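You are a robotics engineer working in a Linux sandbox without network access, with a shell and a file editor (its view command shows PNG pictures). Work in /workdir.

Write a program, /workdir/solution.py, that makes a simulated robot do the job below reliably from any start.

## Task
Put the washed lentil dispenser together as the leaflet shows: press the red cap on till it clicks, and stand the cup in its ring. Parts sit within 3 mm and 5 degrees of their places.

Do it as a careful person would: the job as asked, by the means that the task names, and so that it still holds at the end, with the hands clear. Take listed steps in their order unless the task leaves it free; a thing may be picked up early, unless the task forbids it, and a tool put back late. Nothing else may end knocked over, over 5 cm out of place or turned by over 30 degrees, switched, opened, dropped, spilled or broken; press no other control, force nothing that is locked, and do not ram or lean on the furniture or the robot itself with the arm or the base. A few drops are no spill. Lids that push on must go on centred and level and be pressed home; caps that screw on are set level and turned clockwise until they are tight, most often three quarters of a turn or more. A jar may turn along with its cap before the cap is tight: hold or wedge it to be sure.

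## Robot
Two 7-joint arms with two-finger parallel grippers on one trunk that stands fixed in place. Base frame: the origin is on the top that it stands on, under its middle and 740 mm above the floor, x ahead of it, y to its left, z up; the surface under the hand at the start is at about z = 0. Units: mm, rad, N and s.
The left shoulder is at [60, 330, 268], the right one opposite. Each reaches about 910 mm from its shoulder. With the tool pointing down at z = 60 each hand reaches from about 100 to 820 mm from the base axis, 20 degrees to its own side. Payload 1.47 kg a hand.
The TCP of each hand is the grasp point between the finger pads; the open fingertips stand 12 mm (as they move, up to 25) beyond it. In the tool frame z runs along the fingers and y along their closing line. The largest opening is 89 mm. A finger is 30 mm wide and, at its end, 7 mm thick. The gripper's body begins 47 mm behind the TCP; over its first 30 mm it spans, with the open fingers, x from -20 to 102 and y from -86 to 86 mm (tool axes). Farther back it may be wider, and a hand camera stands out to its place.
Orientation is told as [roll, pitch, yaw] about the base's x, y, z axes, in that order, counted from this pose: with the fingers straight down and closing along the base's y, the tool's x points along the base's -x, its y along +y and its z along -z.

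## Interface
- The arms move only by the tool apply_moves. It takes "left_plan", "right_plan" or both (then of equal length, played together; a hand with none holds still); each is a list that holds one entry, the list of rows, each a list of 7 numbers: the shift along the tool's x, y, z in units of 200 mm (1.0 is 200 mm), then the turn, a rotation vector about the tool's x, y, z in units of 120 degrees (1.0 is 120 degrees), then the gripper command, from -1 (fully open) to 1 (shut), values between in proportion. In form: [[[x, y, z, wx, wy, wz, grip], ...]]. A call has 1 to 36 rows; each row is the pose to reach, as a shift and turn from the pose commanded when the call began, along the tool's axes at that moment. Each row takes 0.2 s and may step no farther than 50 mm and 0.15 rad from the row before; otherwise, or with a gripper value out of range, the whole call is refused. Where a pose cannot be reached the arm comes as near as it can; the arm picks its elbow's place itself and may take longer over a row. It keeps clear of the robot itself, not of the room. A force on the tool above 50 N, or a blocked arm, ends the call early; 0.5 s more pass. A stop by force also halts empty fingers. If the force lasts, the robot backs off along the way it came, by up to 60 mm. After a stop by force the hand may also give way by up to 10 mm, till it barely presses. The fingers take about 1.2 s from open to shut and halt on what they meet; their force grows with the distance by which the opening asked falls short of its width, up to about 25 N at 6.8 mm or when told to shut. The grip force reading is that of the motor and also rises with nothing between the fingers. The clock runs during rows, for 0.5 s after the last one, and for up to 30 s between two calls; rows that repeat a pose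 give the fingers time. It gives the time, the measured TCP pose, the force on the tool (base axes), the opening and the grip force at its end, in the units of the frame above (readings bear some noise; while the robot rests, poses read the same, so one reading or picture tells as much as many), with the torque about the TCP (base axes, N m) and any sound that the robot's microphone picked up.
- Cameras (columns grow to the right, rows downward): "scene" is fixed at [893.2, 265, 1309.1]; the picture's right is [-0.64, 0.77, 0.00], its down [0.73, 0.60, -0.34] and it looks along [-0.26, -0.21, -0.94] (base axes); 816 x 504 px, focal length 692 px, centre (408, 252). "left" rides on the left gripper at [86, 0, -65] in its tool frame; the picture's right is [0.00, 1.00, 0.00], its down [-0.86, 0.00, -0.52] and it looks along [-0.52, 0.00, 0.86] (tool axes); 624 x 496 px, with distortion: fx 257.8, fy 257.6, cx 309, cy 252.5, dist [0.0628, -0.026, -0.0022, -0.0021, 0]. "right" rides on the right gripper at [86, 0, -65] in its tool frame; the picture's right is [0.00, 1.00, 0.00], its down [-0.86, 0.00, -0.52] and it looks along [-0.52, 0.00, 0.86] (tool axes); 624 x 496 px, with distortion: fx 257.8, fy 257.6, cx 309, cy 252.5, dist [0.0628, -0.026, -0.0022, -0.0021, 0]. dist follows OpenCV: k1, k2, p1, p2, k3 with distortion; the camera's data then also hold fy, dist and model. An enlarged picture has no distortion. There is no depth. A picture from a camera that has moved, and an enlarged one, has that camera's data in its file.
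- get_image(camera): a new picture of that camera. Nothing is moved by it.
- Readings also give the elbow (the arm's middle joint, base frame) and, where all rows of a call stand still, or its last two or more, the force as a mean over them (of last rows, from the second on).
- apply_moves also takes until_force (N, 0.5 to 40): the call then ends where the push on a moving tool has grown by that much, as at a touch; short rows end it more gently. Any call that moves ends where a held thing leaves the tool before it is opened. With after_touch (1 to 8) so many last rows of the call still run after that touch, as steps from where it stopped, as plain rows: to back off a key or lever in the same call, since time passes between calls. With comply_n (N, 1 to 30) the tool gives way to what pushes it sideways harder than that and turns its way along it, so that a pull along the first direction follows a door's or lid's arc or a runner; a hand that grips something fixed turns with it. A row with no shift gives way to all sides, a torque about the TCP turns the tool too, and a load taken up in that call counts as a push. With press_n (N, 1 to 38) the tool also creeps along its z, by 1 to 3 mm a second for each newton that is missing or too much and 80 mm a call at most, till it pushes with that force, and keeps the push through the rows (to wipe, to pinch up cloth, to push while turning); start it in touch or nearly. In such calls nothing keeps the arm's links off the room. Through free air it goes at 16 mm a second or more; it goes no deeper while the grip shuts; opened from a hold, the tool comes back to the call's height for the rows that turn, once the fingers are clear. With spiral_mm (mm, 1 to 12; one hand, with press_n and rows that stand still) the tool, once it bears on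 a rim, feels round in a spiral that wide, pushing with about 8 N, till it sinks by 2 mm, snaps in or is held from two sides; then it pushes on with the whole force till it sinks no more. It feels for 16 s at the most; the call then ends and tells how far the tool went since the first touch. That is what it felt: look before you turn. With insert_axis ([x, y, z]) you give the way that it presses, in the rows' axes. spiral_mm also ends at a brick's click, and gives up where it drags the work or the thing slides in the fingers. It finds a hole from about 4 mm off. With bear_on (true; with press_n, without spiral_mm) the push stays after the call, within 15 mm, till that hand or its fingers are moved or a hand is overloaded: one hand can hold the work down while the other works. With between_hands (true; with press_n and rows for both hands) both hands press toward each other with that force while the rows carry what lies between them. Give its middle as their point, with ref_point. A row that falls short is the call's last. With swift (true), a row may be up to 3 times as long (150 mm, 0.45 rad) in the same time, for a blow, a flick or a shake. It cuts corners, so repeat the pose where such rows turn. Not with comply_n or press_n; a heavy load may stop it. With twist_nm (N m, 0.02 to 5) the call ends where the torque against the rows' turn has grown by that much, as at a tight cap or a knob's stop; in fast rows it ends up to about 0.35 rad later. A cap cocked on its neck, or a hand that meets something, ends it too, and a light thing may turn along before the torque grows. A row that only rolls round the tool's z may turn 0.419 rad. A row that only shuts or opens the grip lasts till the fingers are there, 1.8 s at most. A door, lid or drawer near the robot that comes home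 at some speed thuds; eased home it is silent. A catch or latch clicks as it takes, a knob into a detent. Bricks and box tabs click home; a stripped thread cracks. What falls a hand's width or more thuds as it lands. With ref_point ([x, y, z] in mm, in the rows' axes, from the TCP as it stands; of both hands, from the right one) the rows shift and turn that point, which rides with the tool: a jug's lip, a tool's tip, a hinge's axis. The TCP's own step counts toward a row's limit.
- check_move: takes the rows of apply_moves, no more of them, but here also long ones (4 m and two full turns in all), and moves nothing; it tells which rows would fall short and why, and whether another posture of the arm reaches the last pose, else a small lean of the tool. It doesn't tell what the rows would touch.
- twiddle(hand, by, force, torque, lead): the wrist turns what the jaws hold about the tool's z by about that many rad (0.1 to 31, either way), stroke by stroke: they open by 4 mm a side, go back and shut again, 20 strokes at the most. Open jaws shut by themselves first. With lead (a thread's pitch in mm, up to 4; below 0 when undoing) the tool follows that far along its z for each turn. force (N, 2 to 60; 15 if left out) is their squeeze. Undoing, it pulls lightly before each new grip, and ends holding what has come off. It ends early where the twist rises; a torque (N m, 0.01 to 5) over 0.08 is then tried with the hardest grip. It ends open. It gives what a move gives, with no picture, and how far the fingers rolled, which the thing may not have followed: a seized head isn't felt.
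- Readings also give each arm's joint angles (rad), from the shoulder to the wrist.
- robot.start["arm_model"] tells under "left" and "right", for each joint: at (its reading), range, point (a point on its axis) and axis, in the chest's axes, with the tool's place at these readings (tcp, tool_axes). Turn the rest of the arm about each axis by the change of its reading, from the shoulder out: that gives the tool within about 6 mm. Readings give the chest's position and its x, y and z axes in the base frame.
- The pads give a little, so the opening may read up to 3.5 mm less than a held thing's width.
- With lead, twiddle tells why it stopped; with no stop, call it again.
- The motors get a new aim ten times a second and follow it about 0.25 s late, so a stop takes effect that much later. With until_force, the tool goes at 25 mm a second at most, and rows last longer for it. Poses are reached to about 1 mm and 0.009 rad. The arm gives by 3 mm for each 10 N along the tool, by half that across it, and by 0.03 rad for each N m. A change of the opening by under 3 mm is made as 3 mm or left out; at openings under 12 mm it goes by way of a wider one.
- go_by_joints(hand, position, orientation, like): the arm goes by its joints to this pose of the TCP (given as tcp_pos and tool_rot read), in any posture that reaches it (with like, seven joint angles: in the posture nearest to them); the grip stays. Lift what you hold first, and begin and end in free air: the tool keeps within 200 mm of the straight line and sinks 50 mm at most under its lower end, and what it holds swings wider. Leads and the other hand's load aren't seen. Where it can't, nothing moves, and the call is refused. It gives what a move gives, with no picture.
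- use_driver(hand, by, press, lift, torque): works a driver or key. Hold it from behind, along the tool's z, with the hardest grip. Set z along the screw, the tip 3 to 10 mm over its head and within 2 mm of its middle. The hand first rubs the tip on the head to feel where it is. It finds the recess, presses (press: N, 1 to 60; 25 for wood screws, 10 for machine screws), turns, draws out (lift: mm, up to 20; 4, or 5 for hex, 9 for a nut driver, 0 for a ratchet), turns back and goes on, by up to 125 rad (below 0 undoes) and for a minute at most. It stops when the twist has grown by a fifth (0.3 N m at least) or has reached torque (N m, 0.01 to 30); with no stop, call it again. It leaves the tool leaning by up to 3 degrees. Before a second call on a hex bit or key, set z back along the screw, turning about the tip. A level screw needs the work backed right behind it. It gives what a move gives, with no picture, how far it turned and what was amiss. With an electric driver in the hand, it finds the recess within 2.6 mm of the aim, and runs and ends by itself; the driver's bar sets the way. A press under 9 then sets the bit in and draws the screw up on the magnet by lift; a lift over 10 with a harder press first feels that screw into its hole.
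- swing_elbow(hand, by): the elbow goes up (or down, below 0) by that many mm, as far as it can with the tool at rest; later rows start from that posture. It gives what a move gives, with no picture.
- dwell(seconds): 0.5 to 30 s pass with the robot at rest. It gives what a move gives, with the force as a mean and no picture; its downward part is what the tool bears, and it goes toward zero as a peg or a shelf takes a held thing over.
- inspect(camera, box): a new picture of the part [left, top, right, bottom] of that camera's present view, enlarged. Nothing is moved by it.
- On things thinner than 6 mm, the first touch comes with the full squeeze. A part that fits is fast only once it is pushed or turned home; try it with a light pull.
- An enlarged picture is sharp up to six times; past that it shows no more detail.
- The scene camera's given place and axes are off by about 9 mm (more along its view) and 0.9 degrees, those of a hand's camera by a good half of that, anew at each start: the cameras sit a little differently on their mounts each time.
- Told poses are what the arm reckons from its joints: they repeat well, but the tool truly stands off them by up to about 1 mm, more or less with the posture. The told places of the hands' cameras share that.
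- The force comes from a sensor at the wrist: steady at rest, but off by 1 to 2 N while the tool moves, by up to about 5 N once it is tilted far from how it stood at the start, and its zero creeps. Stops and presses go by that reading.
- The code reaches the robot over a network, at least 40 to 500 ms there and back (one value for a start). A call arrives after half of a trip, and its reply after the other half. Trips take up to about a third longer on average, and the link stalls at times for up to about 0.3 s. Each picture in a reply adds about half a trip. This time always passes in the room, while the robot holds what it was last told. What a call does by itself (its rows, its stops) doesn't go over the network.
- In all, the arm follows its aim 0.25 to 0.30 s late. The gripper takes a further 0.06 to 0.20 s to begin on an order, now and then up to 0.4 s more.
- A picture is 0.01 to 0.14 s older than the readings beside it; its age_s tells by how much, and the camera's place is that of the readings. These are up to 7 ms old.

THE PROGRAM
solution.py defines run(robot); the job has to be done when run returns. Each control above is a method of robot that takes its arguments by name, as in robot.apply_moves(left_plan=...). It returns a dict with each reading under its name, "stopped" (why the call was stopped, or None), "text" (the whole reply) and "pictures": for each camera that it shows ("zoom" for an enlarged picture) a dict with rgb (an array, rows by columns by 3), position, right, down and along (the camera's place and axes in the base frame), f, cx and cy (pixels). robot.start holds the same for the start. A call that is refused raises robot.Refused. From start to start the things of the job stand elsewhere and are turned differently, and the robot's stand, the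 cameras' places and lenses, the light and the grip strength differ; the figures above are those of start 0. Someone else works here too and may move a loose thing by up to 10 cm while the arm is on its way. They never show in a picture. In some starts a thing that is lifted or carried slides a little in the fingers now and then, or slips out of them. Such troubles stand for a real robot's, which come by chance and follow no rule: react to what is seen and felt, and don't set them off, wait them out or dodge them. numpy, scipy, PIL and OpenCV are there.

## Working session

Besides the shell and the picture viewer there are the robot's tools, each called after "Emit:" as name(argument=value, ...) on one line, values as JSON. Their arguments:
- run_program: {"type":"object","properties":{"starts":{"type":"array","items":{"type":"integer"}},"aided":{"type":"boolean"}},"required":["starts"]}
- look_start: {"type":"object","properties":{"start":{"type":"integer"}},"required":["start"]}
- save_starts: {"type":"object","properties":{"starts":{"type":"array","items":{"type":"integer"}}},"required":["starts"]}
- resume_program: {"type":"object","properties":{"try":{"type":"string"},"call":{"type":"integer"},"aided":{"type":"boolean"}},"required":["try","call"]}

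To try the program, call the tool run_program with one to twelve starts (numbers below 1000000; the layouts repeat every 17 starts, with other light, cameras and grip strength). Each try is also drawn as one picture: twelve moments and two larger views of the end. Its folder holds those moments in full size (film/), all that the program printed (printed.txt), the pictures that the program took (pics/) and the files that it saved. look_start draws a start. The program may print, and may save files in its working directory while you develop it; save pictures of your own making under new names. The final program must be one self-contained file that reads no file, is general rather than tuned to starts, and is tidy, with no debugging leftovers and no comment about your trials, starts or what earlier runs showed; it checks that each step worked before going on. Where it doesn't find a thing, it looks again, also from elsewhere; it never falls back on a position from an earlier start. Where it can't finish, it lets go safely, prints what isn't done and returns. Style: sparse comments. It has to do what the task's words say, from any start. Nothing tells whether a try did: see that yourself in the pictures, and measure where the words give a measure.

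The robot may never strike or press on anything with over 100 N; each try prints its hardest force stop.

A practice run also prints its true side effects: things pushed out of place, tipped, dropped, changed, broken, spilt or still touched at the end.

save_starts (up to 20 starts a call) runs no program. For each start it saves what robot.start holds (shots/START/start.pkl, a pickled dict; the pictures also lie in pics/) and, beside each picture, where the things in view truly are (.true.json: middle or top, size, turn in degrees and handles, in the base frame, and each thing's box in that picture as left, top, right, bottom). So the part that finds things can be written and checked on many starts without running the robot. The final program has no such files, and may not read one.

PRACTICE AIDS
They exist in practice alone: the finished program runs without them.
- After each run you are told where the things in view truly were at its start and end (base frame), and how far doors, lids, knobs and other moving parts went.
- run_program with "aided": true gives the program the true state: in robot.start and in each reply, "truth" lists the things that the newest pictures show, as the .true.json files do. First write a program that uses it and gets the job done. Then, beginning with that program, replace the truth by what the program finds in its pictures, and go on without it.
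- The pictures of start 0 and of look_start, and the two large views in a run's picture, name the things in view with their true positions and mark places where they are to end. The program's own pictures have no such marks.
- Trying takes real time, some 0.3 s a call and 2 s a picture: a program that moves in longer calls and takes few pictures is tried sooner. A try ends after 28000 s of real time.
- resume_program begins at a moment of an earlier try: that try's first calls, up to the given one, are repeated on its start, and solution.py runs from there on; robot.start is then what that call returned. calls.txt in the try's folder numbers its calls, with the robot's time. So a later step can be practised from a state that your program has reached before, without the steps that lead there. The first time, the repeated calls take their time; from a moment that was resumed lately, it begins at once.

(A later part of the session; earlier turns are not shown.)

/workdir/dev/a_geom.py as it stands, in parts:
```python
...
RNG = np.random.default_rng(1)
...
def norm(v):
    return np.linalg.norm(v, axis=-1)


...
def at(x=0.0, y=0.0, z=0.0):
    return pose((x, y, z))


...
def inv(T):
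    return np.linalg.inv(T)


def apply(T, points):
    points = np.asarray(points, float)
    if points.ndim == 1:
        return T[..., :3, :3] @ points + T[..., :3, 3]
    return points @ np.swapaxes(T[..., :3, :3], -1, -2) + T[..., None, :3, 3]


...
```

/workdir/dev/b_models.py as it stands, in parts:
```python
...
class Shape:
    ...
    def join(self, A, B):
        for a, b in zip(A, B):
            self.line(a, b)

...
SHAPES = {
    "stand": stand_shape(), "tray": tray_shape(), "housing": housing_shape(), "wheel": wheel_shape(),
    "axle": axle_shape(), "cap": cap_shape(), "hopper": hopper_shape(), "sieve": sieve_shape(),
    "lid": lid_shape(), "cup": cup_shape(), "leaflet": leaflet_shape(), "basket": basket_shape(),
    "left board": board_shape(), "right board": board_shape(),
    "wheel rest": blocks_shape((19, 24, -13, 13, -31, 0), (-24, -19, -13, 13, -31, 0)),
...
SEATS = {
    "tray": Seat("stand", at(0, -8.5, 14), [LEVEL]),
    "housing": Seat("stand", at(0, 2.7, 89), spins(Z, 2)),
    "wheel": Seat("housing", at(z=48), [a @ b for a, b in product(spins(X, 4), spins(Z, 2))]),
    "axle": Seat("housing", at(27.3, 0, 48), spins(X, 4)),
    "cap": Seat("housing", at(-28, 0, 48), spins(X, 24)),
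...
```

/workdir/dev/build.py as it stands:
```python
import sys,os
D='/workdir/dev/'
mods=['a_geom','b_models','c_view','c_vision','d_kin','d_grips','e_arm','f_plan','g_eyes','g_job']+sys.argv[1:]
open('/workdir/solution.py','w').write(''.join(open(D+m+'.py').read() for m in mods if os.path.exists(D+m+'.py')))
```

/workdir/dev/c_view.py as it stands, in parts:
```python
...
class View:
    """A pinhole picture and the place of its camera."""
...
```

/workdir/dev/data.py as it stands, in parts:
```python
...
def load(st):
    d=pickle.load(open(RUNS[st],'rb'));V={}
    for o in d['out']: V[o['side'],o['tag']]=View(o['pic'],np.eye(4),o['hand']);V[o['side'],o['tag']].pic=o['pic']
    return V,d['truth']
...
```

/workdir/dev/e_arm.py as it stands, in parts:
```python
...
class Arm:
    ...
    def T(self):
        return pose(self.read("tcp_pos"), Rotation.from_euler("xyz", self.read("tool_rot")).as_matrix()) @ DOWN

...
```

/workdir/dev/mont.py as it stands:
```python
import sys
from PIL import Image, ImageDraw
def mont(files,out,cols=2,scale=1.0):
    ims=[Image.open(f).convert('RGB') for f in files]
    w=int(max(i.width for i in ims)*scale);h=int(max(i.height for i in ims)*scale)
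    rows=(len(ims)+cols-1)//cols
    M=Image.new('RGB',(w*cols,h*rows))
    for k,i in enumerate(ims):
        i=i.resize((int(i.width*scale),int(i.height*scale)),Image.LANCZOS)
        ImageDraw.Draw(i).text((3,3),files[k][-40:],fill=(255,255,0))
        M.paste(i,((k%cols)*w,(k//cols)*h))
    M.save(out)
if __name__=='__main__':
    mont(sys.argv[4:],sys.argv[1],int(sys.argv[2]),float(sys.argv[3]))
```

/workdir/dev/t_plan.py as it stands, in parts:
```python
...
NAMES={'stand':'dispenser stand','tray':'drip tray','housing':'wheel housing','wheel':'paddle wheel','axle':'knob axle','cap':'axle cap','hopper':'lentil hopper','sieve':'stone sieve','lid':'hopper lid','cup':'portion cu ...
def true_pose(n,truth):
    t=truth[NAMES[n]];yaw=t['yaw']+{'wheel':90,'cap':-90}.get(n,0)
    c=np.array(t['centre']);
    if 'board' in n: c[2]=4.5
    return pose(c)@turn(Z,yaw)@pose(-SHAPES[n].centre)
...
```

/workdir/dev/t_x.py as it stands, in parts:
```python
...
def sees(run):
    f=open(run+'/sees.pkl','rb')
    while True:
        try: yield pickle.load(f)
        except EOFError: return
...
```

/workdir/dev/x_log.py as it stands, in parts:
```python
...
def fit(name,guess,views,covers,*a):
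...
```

```bash
cd /workdir/dev; python build.py >/dev/null; cat t_plan.py | head -31; cat > t_end.py <<'EOF'
from t_plan import *
import glob
def loadall(f):
    fh=open(f,'rb');o=[]
    while 1:
        try:o.append(pickle.load(fh))
        except EOFError: return o
for run in sorted(glob.glob('/workdir/runs/%s*'%sys.argv[1])):
    tr={}
    for s in loadall(run+'/sees.pkl'):
        if s['truth']: tr[s['name']]=s['truth']
    if 'stand' not in tr: continue
    St=true_pose('stand',{NAMES['stand']:tr['stand']});P={'stand':St};out=[]
    for n in SEATS:
        P[n]=P[SEATS[n].mate]@SEATS[n].T
        if n in tr and n in('tray','housing','hopper','sieve','lid','cup'):
            d=apply(inv(P[n]),np.array(tr[n]['centre']))-SHAPES[n].centre
            out.append('%s %.1f,%.1f,%.1f'%(n,*d))
    print(run[-7:],' | '.join(out))
print(tr['stand'])
EOF
export OMP_NUM_THREADS=1 OPENBLAS_NUM_THREADS=1; python t_end.py 037
```

```text
from fake import *
import time
NAMES={'stand':'dispenser stand','tray':'drip tray','housing':'wheel housing','wheel':'paddle wheel','axle':'knob axle','cap':'axle cap','hopper':'lentil hopper','sieve':'stone sieve','lid':'hopper lid','cup':'portion cup','leaflet':'dispenser leaflet','left board':'wheel board','right board':'hopper board','basket':'clothes basket'}
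def true_pose(n,truth):
    t=truth[NAMES[n]];yaw=t['yaw']+{'wheel':90,'cap':-90}.get(n,0)
    c=np.array(t['centre']);
    if 'board' in n: c[2]=4.5
    return pose(c)@turn(Z,yaw)@pose(-SHAPES[n].centre)
def setup(st):
    f=Fake(st);link=Link(f);w=World();arms=[Arm(link,w,s) for s in('right','left')];arms[0].other,arms[1].other=arms[::-1]
    tr=truth_of(st)
    for n in NAMES:
        if NAMES[n] in tr: w.places[n]=true_pose(n,tr)
    for n in('wheel','axle','cap'): w.places[n+' rest']=w.places[n]
    return f,w,arms,tr
if __name__=='__main__':
  t=time.time();G=all_grips();print({n:len(g) for n,g in G.items()},time.time()-t)
  for st in map(int,sys.argv[1:]):
    f,w,arms,tr=setup(st);out=[];t=time.time()
    for n in SEATS:
        seat=w.places[SEATS[n].mate]@SEATS[n].T;best=[]
        for arm in arms:
            takes=ways_to_take(arm,n,[w.places[n]],G[n]) if n in w.places else []
            gs=list({id(x.grip):x.grip for x in takes}.values())
            fits=ways_to_fit(arm,n,seat,gs)
            if n=='cap':
                b=ways_to_push(arm.other,w.places['axle']@at(22));fits=[x._replace(cost=with_backing(x,b)[0]) for x in fits]
            best+=[(a.cost+b.cost,arm.side[0],angle(-a.tools[0][:3,2],Z),angle(-b.tools[0][:3,2],Z)) for a in takes for b in fits if a.grip is b.grip]
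        out.append('%s %.1f%s %d/%d'%(n[:3],*min(best)) if best and min(best)[0]<99 else n.upper()+' NONE')
        w.places[n]=seat;w.fitted.append(n)
    print(st,'yaw',tr['dispenser stand']['yaw'],' | '.join(out),'%.0fs'%(time.time()-t))
start25 tray -5.5,0.0,-0.4 | housing -5.0,-0.7,-0.7 | hopper -5.7,-1.4,-0.7 | sieve -6.4,-0.7,-0.2 | lid -7.1,-1.4,-0.7 | cup 0.4,-0.5,-0.7
start26 tray 0.9,-0.6,-0.4 | housing -0.7,-0.6,-0.7
start28 tray -0.7,-0.8,-0.4 | housing 0.4,-0.5,-0.7 | hopper 0.4,-0.5,-0.7 | sieve -0.4,0.1,-0.2 | lid -1.3,0.7,-0.7 | cup -1.1,1.9,-0.7
start29 tray -0.4,0.0,-0.4 | housing -0.3,-0.5,-0.7 | hopper -1.1,-1.0,-0.7 | sieve 0.3,-1.3,-0.2 | lid -0.5,-1.9,-0.7 | cup -1.1,-0.1,-0.7
start30 tray 0.1,0.1,-0.4 | housing 0.1,0.5,-0.7 | hopper 1.0,0.1,-0.7 | sieve 1.4,1.1,-0.2 | lid 1.4,1.1,-0.7 | cup 0.7,0.6,-0.7
start31 tray -0.3,-0.8,-0.4 | housing -0.6,0.4,-0.7 | hopper -0.6,0.4,-0.7 | sieve 0.2,0.9,-0.2 | lid -0.3,1.8,-0.7 | cup -0.9,-0.3,-0.7
start32 tray 0.3,-0.5,-0.4 | housing -0.3,-0.7,-0.7 | hopper -0.3,-0.7,-0.7 | sieve -0.3,-0.7,-0.2 | lid -1.1,-1.8,-0.7 | cup 0.9,1.0,-0.7
start33 tray 0.3,-1.2,-0.4 | housing 0.7,-0.8,-0.7 | hopper 0.7,-0.8,-0.7 | sieve 1.7,-1.2,-0.2 | lid 0.4,-1.8,-0.7 | cup -0.6,1.9,-0.7
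start41 tray -0.2,0.0,-0.4 | housing 0.4,-0.5,-0.7 | hopper -0.4,0.1,-0.7 | sieve -0.4,0.1,-0.2 | lid -0.4,0.1,-0.7 | cup -2.2,2.5,-0.7
{'name': 'dispenser stand', 'centre': [512.0, -74.0, 52.0], 'size': [140.0, 185.0, 103.0], 'yaw': -143.0, 'tilt': 0, 'foot_top_z': [0.0, 103.0]}
```

```bash
cd /workdir/dev; for r in 037_start41 037_start33 037_start28; do echo == $r; n=$(grep "PLAN cup" /workdir/runs/$r/log.txt | tail -1 | awk '{print $1}'); W=150 ./lg $r $n 2000 | grep -v "review\|slides" | awk 'NR==2 || NR>9' | head -30; done
```

```text
== 037_start41
565   move right 1 {} -> 382,-255.4,211.3 F -0.5,0.2,0.7 gap 22.0 
591 see cup held q 0.58 seen 0.26 d -0.4,0.7,0.4|0.2,0.4,0.2 err -0.2,-0.9,0.6 y -142.5/-143 t 0.5/1
592 see stand  q 0.45 seen 0.32 d 2.6,-2.3,-2.8|0,0,0.1 err 2.5,-2.4,-3.3 y -142.8/-143 t 0.2/0
596 see cup held q 0.50 seen 0.28 d 0.4,-1.1,-0.1|-0.1,0.1,0 err -0.2,-1.3,0.3 y -142.6/-143 t 0.2/0
596 see stand  q 0.37 seen 0.26 d 1.7,-0.6,-0.5|0,0.1,-0.4 err 4.2,-3,-3.7 y -143.2/-143 t 0.2/0
599 see cup held q 0.46 seen 0.29 d -0.1,-0.5,-0.5|0.4,0.3,0.1 err 0,-1.2,0.3 y -143.0/-143 t 0.2/1
599 see stand  q 0.29 seen 0.16 d 1.7,-0.1,0.9|0,0,-0.1 err 4.1,-2.5,-2.4 y -142.9/-143 t 0.2/0
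604 see cup held q 0.47 seen 0.29 d 0,-0.8,-0.7|0.6,0.3,0 err 0.2,-1.5,-0.4 y -143.1/-143 t 0.1/1
604 see stand  q 0.31 seen 0.16 d 1.5,0.1,0.7|0,0,-0.1 err 4,-2.4,-2.6 y -142.9/-143 t 0.2/0
608   move right 6 {'until_force': 4} -> 478.5,-24.8,69.1 F -1,0.8,0.8 gap 4.8 stopped in row 6 (right hand): the force on the tool changed by as much
609   move right 2 {'until_force': 4} -> 478.7,-24.9,69.1 F -2.2,0.7,1 gap 4.8 stopped in row 2 (right hand): the force on the tool changed by as much
609 entered cup [-0.1 -0.8  2.1]
610   move right 1 {} -> 479.5,-25.9,69.2 F -0.5,0.3,0.3 gap 22.8 
615 see stand  q 0.43 seen 0.23 d -2,0.8,2.7|0,0,0.1 err 0.5,-1.6,-0.6 y -142.8/-143 t 0.2/0
616 see stand  q 0.50 seen 0.22 d 0.2,-0.1,-0.1|0,0,0 err 0.7,-1.7,-0.7 y -142.8/-143 t 0.2/0
616 see cup  q 0.52 seen 0.74 d -1.3,1.8,-0.4|1,0.5,-0.9 err -0.4,0.3,0.4 y -143.7/-144 t 1.2/0
616 confirm cup -2.4,-0.4,-0.2|-1.4,0.2,-1
616 STATE ['tray', 'housing', 'wheel', 'axle', 'cap', 'hopper', 'sieve', 'lid', 'cup'] ('cup',)
632 PRINT The dispenser is put together.
632 END
== 037_start33
479 see lid  q 0.61 seen 0.50 d -0.4,0.3,-1.2|-0.6,0,0.8 err 0.3,-1.8,-3.5 y 22.4/112 t 0.4/0
494   move left 12 {'until_force': 6} -> 398.7,461.1,61.2 F -0.5,0.3,0.1 gap 22.1 
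496 see cup  q 0.47 seen 0.50 d -0.1,0.9,0.2|0.3,0.7,0.2 err 0.6,1,0.8 y -113.4/-113 t 0.8/0
497   move left 1 {} -> 398.3,461.2,61 F -0.1,0.7,0.5 gap 5.3 
501 see cup held q 0.55 seen 0.26 d -2,-0.3,0.5|-0.2,-0.5,-0.5 err -0.9,1.1,1.5 y -113.9/-114 t 0.6/0
505 see cup held q 0.66 seen 0.26 d 0,0.3,-0.1|-0.1,-0.1,0.1 err -0.1,0.5,1.2 y -158.2/-158 t 0.1/0
506 see stand  q 0.48 seen 0.34 d -0.3,0,-0.3|-0.1,-0.1,-0.2 err -0.6,1.1,-1.4 y -158.5/-158 t 0.1/0
510 see cup held q 0.60 seen 0.25 d -0.2,-1.2,-0.3|-0.4,0,-0.1 err -0.1,0.7,0.6 y -158.3/-158 t 0.4/0
510 see stand  q 0.43 seen 0.26 d -0.2,-1.5,0.6|0,0,-0.3 err -0.8,-0.4,-0.8 y -158.8/-158 t 0.1/0
513 see cup held q 0.49 seen 0.25 d 0,-0.5,-0.7|0.6,0.1,0 err 0.4,0.4,0.7 y -158.6/-158 t 0.6/0
513 see stand  q 0.43 seen 0.16 d 1.8,-2.1,0.6|0,0,-0.2 err 1.2,-1.1,-0.8 y -158.7/-158 t 0.1/0
514   move left 1 {'until_force': 7} -> 441.1,71.1,82.3 F -0.7,0.5,-0.1 gap 4.8 
518 see cup held q 0.48 seen 0.26 d 0,-0.3,-0.8|0.5,0,-0.1 err 0.9,0.7,0.3 y -158.8/-158 t 0.1/1
518 see stand  q 0.42 seen 0.16 d 1.7,-1.9,0.5|0,0,-0.2 err 1.2,-0.8,-0.9 y -158.6/-158 t 0.1/0
522   move left 7 {'until_force': 4} -> 441.7,71.1,69.7 F 0,0.9,0.3 gap 4.8 stopped in row 7 (left hand): the force on the tool changed by as much as 
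522 entered cup [-0.5  0.4  1.4]
523   move left 1 {} -> 441.7,71.1,69.6 F 0.2,0.8,0 gap 22.8 
528 see stand  q 0.58 seen 0.23 d 0.8,-1.8,0.1|0,0,-0.2 err 0.2,-0.7,-1.3 y -158.7/-158 t 0.2/0
529 see stand  q 0.60 seen 0.23 d 0.1,0,0|0,0,0 err 0.3,-0.7,-1.2 y -158.7/-158 t 0.2/0
529 see cup  q 0.58 seen 0.76 d 0.4,-0.6,-1|0,-0.9,0.2 err 0.6,0,0 y -158.3/-159 t 0.9/0
529 confirm cup -1.5,1.5,0.7|0.3,0.8,0.4
529 STATE ['tray', 'housing', 'wheel', 'axle', 'cap', 'hopper', 'sieve', 'lid', 'cup'] ('cup',)
544 PRINT The dispenser is put together.
544 END
== 037_start28
579 see lid  q 0.61 seen 0.55 d 2.5,0.7,0.6|-0.2,-0.4,0 err -0.5,0.5,-1 y 127.2/-143 t 0.1/0
595   move left 12 {'until_force': 6} -> 641.1,331.1,71.2 F 0.7,-0.9,-0.5 gap 22.8 
597 see cup  q 0.46 seen 0.47 d 0.2,-0.1,0.4|0.3,0.8,-0.1 err 2.9,-2.2,0.6 y -125.6/-126 t 15.9/16
598   move left 1 {} -> 641.2,331.2,71.4 F 0.6,-1.1,-0.7 gap 4.8 
602 see cup held q 0.56 seen 0.26 d -1.6,1.8,1.3|-0.2,-0.5,0.1 err -0.2,-0.5,1.9 y -125.6/-126 t 15.5/15
605 see cup held q 0.60 seen 0.26 d 0.3,-0.4,-0.8|0,0.1,0.3 err 0.4,-0.5,2.3 y -143.2/-144 t 0.3/0
606 see stand  q 0.43 seen 0.34 d 0.5,-2.7,0|-0.1,0.1,-0.1 err 0.1,-1.8,-0.9 y -143.7/-144 t 0.4/0
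610 see cup held q 0.54 seen 0.33 d 0.2,-1.3,0.1|-0.4,-0.4,0 err 0.7,-2.2,1.2 y -143.6/-144 t 0.7/0
610 see stand  q 0.42 seen 0.22 d 0.3,-1.5,0.9|0,0,-0.1 err 0.4,-3.4,0 y -143.7/-144 t 0.3/0
613 see cup held q 0.40 seen 0.34 d -0.4,-0.6,-0.3|0.6,0.2,0 err 0.4,-1.4,1.8 y -143.5/-144 t 1.1/1
614 see stand  q 0.28 seen 0.16 d 2,-1.3,0.6|0,0,-0.2 err 2.1,-3.1,-0.3 y -143.9/-144 t 0.3/0
619 see cup held q 0.41 seen 0.33 d -0.3,0.2,-0.5|0,0,0.2 err 0.3,-1.8,1.7 y -143.9/-144 t 0.3/1
620 see stand  q 0.27 seen 0.16 d 2,-0.7,0.7|0,0,0.2 err 2.1,-2.5,-0.2 y -143.5/-144 t 0.4/0
622   move left 7 {'until_force': 4} -> 425.8,-27.6,69.3 F 0.7,-0.6,1.6 gap 5.2 
622 entered cup [-0.6  1.5  0.6]
624   move left 1 {} -> 425.3,-27.6,68.5 F 0.6,-1.3,-0.6 gap 22.8 
629 see stand  q 0.47 seen 0.23 d 0.6,-0.6,0.1|0,0,-0.4 err 0.8,-2.4,-0.8 y -144.1/-144 t 0.4/0
630 see stand  q 0.50 seen 0.23 d 0.1,0.2,0|0,0,0 err 0.9,-2.2,-0.8 y -144.1/-144 t 0.4/0
630 see cup  q 0.48 seen 0.74 d -1.5,3.5,-0.6|1.6,0.9,0.3 err -0.8,0.3,1.5 y -143.1/-143 t 1.3/0
630 confirm cup -1.8,-1.8,1|-1.5,0.4,0.9
630 STATE ['tray', 'housing', 'wheel', 'axle', 'cap', 'hopper', 'sieve', 'lid', 'cup'] ('cup',)
646 PRINT The dispenser is put together.
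646 END
```

```bash
cd /workdir/dev; cat t_stat.py; ls ../runs/037_start41/pics | tail -4; python mont.py /tmp/m.jpg 3 0.6 ../runs/037_start41/o0592.jpg ../runs/037_start41/o0599.jpg ../runs/037_start41/o0616.jpg ../runs/037_start28/o0606.jpg ../runs/037_start28/o061[34].jpg ../runs/037_start33/o0518.jpg; python -c "
from PIL import Image;Image.open('/tmp/m.jpg').save('/tmp/m.png')"
```

```text
import pickle,sys,glob,numpy as np
sys.path.insert(0,'/workdir')
import os;os.chdir('/tmp')
from solution import *
import collections
np.set_printoptions(suppress=True,precision=1,linewidth=170)
import re
R=collections.defaultdict(list)
for d in sum((glob.glob('/workdir/runs/%s_*'%b) for b in sys.argv[1:]),[]):
    stage='tray'
    for l in open(d+'/log.txt'):
        m=re.match(r'\d+ PLAN (\w+)',l)
        if m: stage=m[1]
        m=re.match(r'\d+ see (\w+) (held)? q ([\d.]+) seen ([\d.]+) d (\S+) err (\S+) ',l)
        if m and float(m[3])>.22:
            s=float(m[4]);b=0 if s<.07 else 1 if s<.12 else 2 if s<.18 else 3 if s<.3 else 4
            e=np.array(m[6].split(','),float)
            if abs(e).max()<12: R[stage,m[1],m[2] or '',b].append(e)
for k in sorted(R):
    e=np.array(R[k])
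    if len(e)>5 and (k[1]!=k[0] or k[2]): print(k,len(e),'xy p50/p90',np.percentile(norm(e[:,:2]),[50,90]),'z',np.percentile(e[:,2],[10,50,90]))
678_zoom.json
678_zoom.png
682_zoom.json
682_zoom.png
```

View /tmp/m.png

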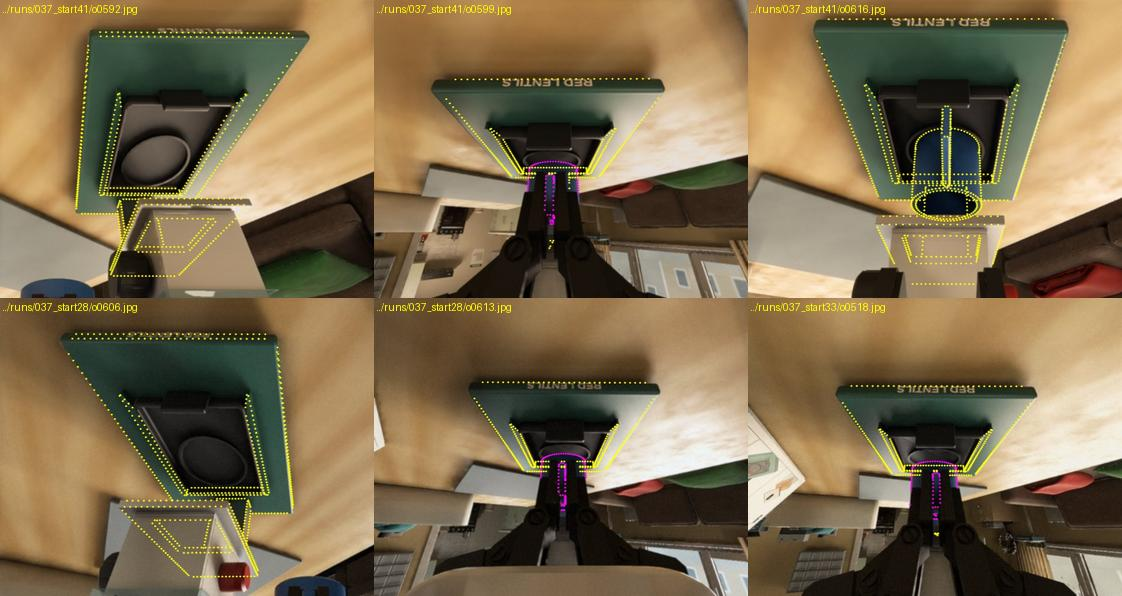

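```bash
cd /workdir/dev; cat > t_cup.py <<'EOF'
from t_plan import *
import glob,collections
from PIL import Image
def loadall(f):
    fh=open(f,'rb');o=[]
    while 1:
        try:o.append(pickle.load(fh))
        except Exception: return o
def err(n,T,t):
    return (apply(T,SHAPES[n].centre)-t['centre'])@T[:3,:3]
_idx={}
def view_of(run,s):
    if run not in _idx:
        _idx[run]=[(f,json.load(open(f))) for f in sorted(glob.glob(run+'/pics/*_zoom.json'))]
    for f,j in _idx[run]:
        if abs(j['f']-s['f'])<.06 and norm(np.array(j['position'])-s['told'][:3,3])<.1 and abs(j['cx']-s['mid'][0])<.06:
            j=dict(j,rgb=np.array(Image.open(f[:-4]+'png')));v=View(j,inv(s['told'])@s['cam'],s['hand']);return v
if __name__=='__main__':
  R=collections.defaultdict(list)
  for run in sorted(sum((glob.glob('/workdir/runs/%s_*'%b) for b in sys.argv[1:]),[])):
    try: ss=loadall(run+'/sees.pkl')
    except OSError: continue
    ss=[s for s in ss if s['name']=='cup' and s['truth'] and s['q']>.3]
    for k,s in enumerate(ss):
        if s['truth']['tilt']>2: continue
        e=err('cup',s['T'],s['truth'])
        if abs(e).max()>6: continue
        if s['held']: key='held first' if not ss[k-1]['held'] else 'held last' if k+1==len(ss) or not ss[k+1]['held'] else 'held mid'
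        elif k+1<len(ss) and ss[k+1]['held']: key='pre 0'
        elif k+2<len(ss) and ss[k+2]['held']: key='pre 35'
        elif k+1==len(ss): key='confirm'
        else: key='far'
        R[key].append(e)
  for k in R: e=np.array(R[k]);print(k,len(e),'mean',e.mean(0),'sd',e.std(0),'max',abs(e).max(0))
EOF
export OMP_NUM_THREADS=1 OPENBLAS_NUM_THREADS=1; python t_cup.py 034 035 036 037
```

```text
far 118 mean [ 0.18  0.65 -0.59] sd [0.67 1.09 0.68] max [1.68 3.74 2.78]
pre 35 51 mean [ 0.12  0.82 -0.34] sd [0.74 1.33 0.6 ] max [2.   3.65 1.8 ]
pre 0 51 mean [ 0.08  0.83 -0.1 ] sd [0.67 1.43 0.59] max [1.73 4.18 1.41]
held first 48 mean [0.14 0.4  0.16] sd [0.52 1.05 0.78] max [1.27 3.17 2.63]
held mid 113 mean [0.21 0.43 1.07] sd [0.7  1.99 1.04] max [1.84 5.29 3.39]
held last 44 mean [0.08 0.26 0.14] sd [0.62 1.25 0.9 ] max [1.27 4.73 3.18]
confirm 9 mean [0.15 0.25 0.14] sd [0.41 1.14 0.74] max [0.74 2.38 1.48]
```

```bash
cd /workdir/runs; grep -H "review \(cup\|tray\|stand\)" 037_*/log.txt | sed 's/.log.txt//;s/037_start//' | cut -c1-120; cd ../dev;  python mont.py /tmp/m.jpg 4 0.5 $(ls ../runs/037_start41/pics/*zoom.png | tail -4) $(ls ../runs/037_start28/pics/*zoom.png | tail -4); python -c "
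from PIL import Image;Image.open('/tmp/m.jpg').save('/tmp/m.png')"
```

```text
25:787 review stand q 0.48 seen 0.94 1.6,-1.2,0.7|-0.1,-0.1,-0.3 0.3,-2,0.7|-0.1,0,-0.3
25:787 review tray q 0.35 seen 0.96 1,0.6,-1.1|-0.1,-1.1,-0.5 0.5,-9.3,13.7|-0.7,-0.7,-0.2
25:787 review cup q 0.67 seen 0.40 -1.2,0.9,-1.4|-1.6,1.4,0.3 -0.7,3.3,16.2|-0.2,2,0.1
26:235 review stand q 0.54 seen 1.70 1.3,0.4,1.3|0.2,-0.4,0.1 0.2,-1.4,1.3|-0.5,-0.2,0.1
28:645 review stand q 0.55 seen 1.00 -0.6,2.6,-0.3|0,-0.3,0.4 -1.1,-2.4,-0.3|0.2,0.2,0.4
28:645 review tray q 0.38 seen 0.75 0.4,-0.6,-1.7|1.8,1.5,-0.3 -0.8,-8.6,14.2|-2.6,0.4,-0.4
28:645 review cup q 0.43 seen 0.37 -1.1,0,0.1|1.2,0.4,-0.3 -1,0.6,19.2|-2.7,0.8,0.6
29:771 review stand q 0.54 seen 0.93 1,-0.3,0.7|-0.2,-0.1,0.2 0.3,-1,0.7|-0.2,0.1,0.2
29:771 review tray q 0.40 seen 0.81 -2.2,-0.4,0.1|1.5,0.1,-0.6 -1.5,-7,14.6|1.8,-0.7,0.1
29:771 review cup q 0.42 seen 0.56 -0.9,0.6,0|0.4,0,-0.3 -0.7,3.3,18.5|0.6,-0.2,0.4
30:644 review stand q 0.49 seen 1.00 -0.1,2.9,0.7|0.2,-0.1,0 -0.9,-2.7,0.7|-0.2,0.2,0
30:644 review tray q 0.28 seen 0.89 -1.7,-1.1,1.8|-1.3,0.6,-0.9 1.4,-7.7,16.3|2.9,0.6,-1.2
30:644 review cup q 0.38 seen 0.46 0.2,-1.6,0.2|0.5,0.8,-0.7 1.2,2.6,19|-1.1,-0.1,-0.9
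31:984 review stand q 0.38 seen 0.88 -0.2,-1.4,-2.9|0.1,0.1,-0.3 -1.4,-0.5,-2.9|0.1,0,-0.3
31:984 review tray q 0.34 seen 0.91 -1,-2.6,-1.3|-2.5,1.7,-0.4 -0.5,-9.6,13.4|0.6,3,-0.4
31:984 review cup q 0.42 seen 0.45 -0.2,-0.1,0.6|-0.8,1.2,0.2 -0.7,2.9,18.2|0.6,1.3,-0.3
32:700 review stand q 0.40 seen 0.97 -0.7,0,-1.4|0,0,-0.3 -0.7,-0.1,-1.4|0,0,-0.3
32:700 review tray q 0.30 seen 0.91 -0.4,1.3,-0.4|1,0.3,-0.5 -0.5,-8.3,15|1.4,0.9,-0.5
32:700 review cup q 0.44 seen 0.48 0,1.9,-2.6|1.8,2.6,0.5 0.6,3.8,14.7|0,2.6,0.2
33:542 review stand q 0.40 seen 1.03 -0.7,2.2,-0.6|0.2,-0.1,0 -0.1,-2.3,-0.6|-0.2,0.2,0
33:542 review tray q 0.31 seen 0.96 -0.6,-0.7,0.7|-0.4,3.6,0.7 0,-7.6,14.9|0.3,-2.3,0.2
33:542 review cup q 0.42 seen 0.46 0.5,-1.4,-1.1|0.2,-1.4,-1.2 -1.4,6,17.6|0.6,2.2,-0.8
41:630 review stand q 0.44 seen 0.98 -0.8,1.1,-0.3|0.2,0.1,-0.2 -0.1,-1.3,-0.3|-0.2,0,-0.2
41:630 review tray q 0.29 seen 0.68 -1.2,-1.5,-0.5|0.4,0.4,0 1.4,-8.1,14.1|-0.5,0.4,-0.3
41:630 review cup q 0.36 seen 0.34 -0.3,-1.1,0.4|0.9,0.9,0.3 -1.5,3.3,18.2|-2.7,0,-0.7
```

View /tmp/m.png

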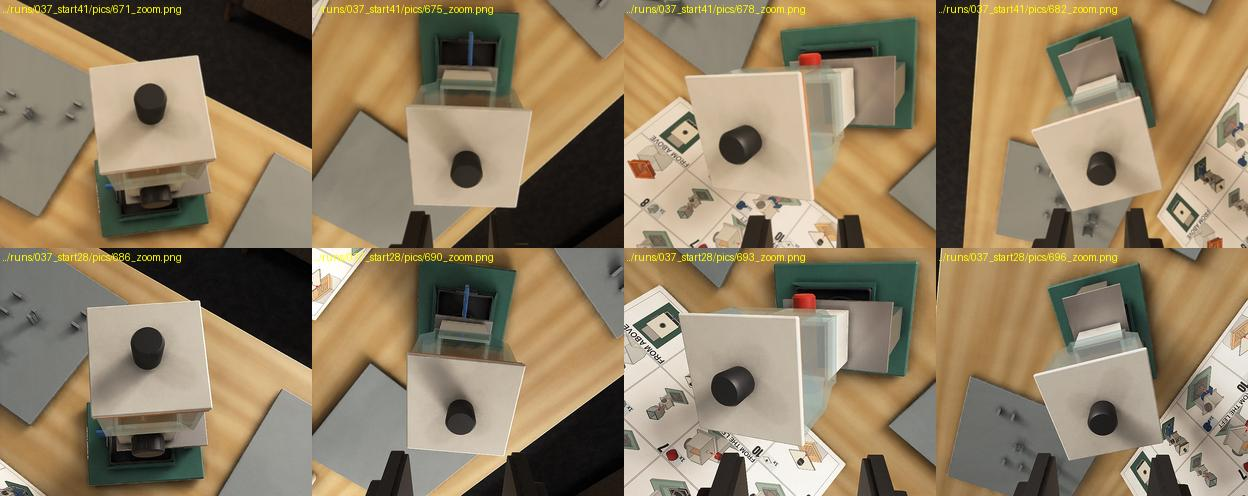

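```bash
cd /workdir/dev; cat > t_st2.py <<'EOF'
from t_cup import *
R=collections.defaultdict(list)
for run in sorted(glob.glob('/workdir/runs/037_*')):
    ss=loadall(run+'/sees.pkl');done=set()
    for k,s in enumerate(ss):
        if s['name']!='stand' or not s['truth'] or s['n'] in done or s['q']<.25: continue
        done.add(s['n']);v=view_of(run,s)
        if v is None: continue
        Tt=true_pose('stand',{NAMES['stand']:s['truth']});Tt[2,3]=0
        g=at(*RNG.normal(0,.8,2))@Tt
        held=[c for c in s['covers'] if c not in s['fitted'] and c!='stand' and s['covers'][c][2,3]>25 and c==list(SEATS)[min(8,len(s['fitted']))]]
        res=[]
        for pri in ((5,5,1.5),(5,5,.3),(5,5,.05),(1,1,.05)):
            m=fit('stand',g,[v],s['covers'],pri,(.1,.1,3) if pri[2]>.1 else (.02,.02,3));res.append(norm((m.T-Tt)[:2,3]))
        b=0 if m.seen<.12 else 1 if m.seen<.2 else 2 if m.seen<.3 else 3
        R[len(s['fitted']),b].append(res)
for k in sorted(R):
    e=np.array(R[k]);print(k,len(e),'p50',np.percentile(e,50,axis=0).round(1),'max',e.max(0).round(1))
EOF
export OMP_NUM_THREADS=1 OPENBLAS_NUM_THREADS=1; time python t_st2.py
```

```text
(0, 0) 52 p50 [1.8 1.9 2.1 1.6] max [7.8 6.1 6.6 3.6]
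(0, 1) 28 p50 [2.  1.7 2.  1.5] max [5.1 4.1 4.3 2.7]
(0, 2) 8 p50 [0.6 0.6 0.7 0.7] max [3.5 3.6 4.  3.4]
(0, 3) 25 p50 [0.5 0.6 1.  1. ] max [2.5 2.2 2.  2. ]
(1, 1) 24 p50 [0.6 0.6 0.6 0.6] max [1.6 1.5 1.6 1.6]
(1, 2) 26 p50 [0.6 0.6 0.6 0.5] max [1.3 1.3 1.3 1.3]
(2, 2) 18 p50 [1.  1.1 1.1 1.1] max [2.  1.9 2.4 2.3]
(3, 1) 15 p50 [0.9 0.9 0.9 0.9] max [2.3 2.6 2.  1.7]
(3, 2) 4 p50 [2.6 2.5 1.9 1.8] max [6.8 6.  2.9 2.6]
(4, 2) 12 p50 [0.7 0.6 0.6 0.6] max [2.1 2.  2.  1.9]
(4, 3) 4 p50 [1.  0.6 1.  0.8] max [1.7 1.7 1.7 1.7]
(5, 2) 16 p50 [0.6 0.6 0.5 0.5] max [1.2 2.1 2.1 0.9]
(6, 1) 3 p50 [1.8 1.8 1.8 1.7] max [1.8 1.8 1.8 1.8]
(6, 2) 13 p50 [0.6 0.5 0.5 0.4] max [1.4 1.3 1.4 1. ]
(7, 1) 9 p50 [0.3 0.3 0.3 0.3] max [1.1 1.1 1.1 1.1]
(7, 2) 7 p50 [0.7 0.7 0.6 0.6] max [1.1 1.1 1.1 1.1]
(8, 1) 23 p50 [1.6 2.  1.9 1.6] max [3.  4.  4.2 3.4]
(8, 2) 23 p50 [1.6 1.6 1.8 1.3] max [3.9 4.4 6.2 3.7]
(8, 3) 9 p50 [1.5 1.4 1.2 1. ] max [2.4 2.3 2.4 2.2]
real	0m51.296s
user	0m50.334s
sys	0m0.624s
```

```bash
cd /workdir/dev; sed -e 's/R\[len(s\[.fitted.\]),b\]/R[int(v.eye[2]\/\/50*50),b>0]/' -e 's/((5,5,1.5),(5,5,.3),(5,5,.05),(1,1,.05))/((5,5,1.5),(5,5,.3))/' t_st2.py > t_st3.py; export OMP_NUM_THREADS=1 OPENBLAS_NUM_THREADS=1; time python t_st3.py
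```

```text
(50, False) 1 p50 [1.9 1.6] max [1.9 1.6]
(50, True) 18 p50 [2.2 2.6] max [3.9 4.4]
(100, False) 36 p50 [1.8 2.2] max [7.  5.6]
(100, True) 36 p50 [2.  1.8] max [5.1 4.1]
(150, False) 3 p50 [2.4 2.4] max [6.1 3.7]
(150, True) 16 p50 [1.4 1.6] max [2.8 2.6]
(200, False) 13 p50 [1.9 1.4] max [7.6 8.4]
(200, True) 46 p50 [0.6 0.7] max [2.5 2.2]
(250, True) 47 p50 [0.7 0.7] max [6.9 6. ]
(300, True) 51 p50 [0.7 0.7] max [2.  2.4]
(350, True) 24 p50 [0.6 0.7] max [1.8 2.1]
(400, True) 28 p50 [0.4 0.4] max [1.8 1.8]
real	0m29.264s
user	0m28.696s
sys	0m0.560s
```

```bash
cd /workdir/runs; for r in 037_*; do grep -B1 "confirm wheel" $r/log.txt | cut -c1-130 | sed 's/.*err/err/' | tr '\n' ' '; echo $r $(grep -c "blocked axle" $r/log.txt); done; grep "blocked axle\|entered axle" 037_start31/log.txt | head -12
```

```text
err 0.5,2.1,-0.1 y -138.2/132 t 3.2/90 268 confirm wheel 0.3,0.9,-0.4|-3.1,-0.6,0.2 037_start25 0
err 1.1,-1.6,-0.4 y -82.3/-173 t 5.4/90 420 confirm wheel 0,0.5,-0.6|-5.5,-0.1,0.2 037_start26 0
err -0.8,-0.1,0.5 y 36.2/126 t 2.1/90 319 confirm wheel -0.1,-0.5,0.5|1.8,-0.2,-0.1 037_start28 0
err 1.1,-1,0 y -123.6/147 t 3.8/90 346 confirm wheel -0.3,0.2,0.4|-3.6,0.4,-0.4 037_start29 0
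err -0.5,0.4,-0.8 y -160.0/110 t 3.1/90 297 confirm wheel -0.2,-0.3,0|2.9,-0.2,0.3 037_start30 0
err -1.1,0.6,-1 y -120.8/150 t 6.0/90 268 confirm wheel 0,0.8,-0.2|-5.9,-0.2,-0.1 037_start31 8
err -0.4,-0.2,0.1 y -8.0/82 t 2.8/90 323 confirm wheel -0.3,0.3,-0.2|-2.9,0.3,0.3 037_start32 0
err 0.3,1.1,0.6 y -158.8/112 t 3.4/90 209 confirm wheel 0.3,-0.4,-0.4|3.3,0,0 037_start33 0
err 1.3,0.5,0.3 y 37.0/127 t 3.6/90 254 confirm wheel 0.1,-0.4,-0.4|3.4,0,-0.1 037_start41 0
315 blocked axle [46.2 -0.1  0.6]
328 blocked axle [46.1 -0.1  1.2]
346 blocked axle [45.  -0.3  2. ]
359 blocked axle [47.   0.   0.2]
372 blocked axle [46.5  1.1  1.1]
390 blocked axle [47.7 -1.5  0.6]
455 blocked axle [45.4 -0.4  2.1]
468 blocked axle [46.1 -0.4  1.4]
492 entered axle [ 0.8 -0.2  1.6]
```

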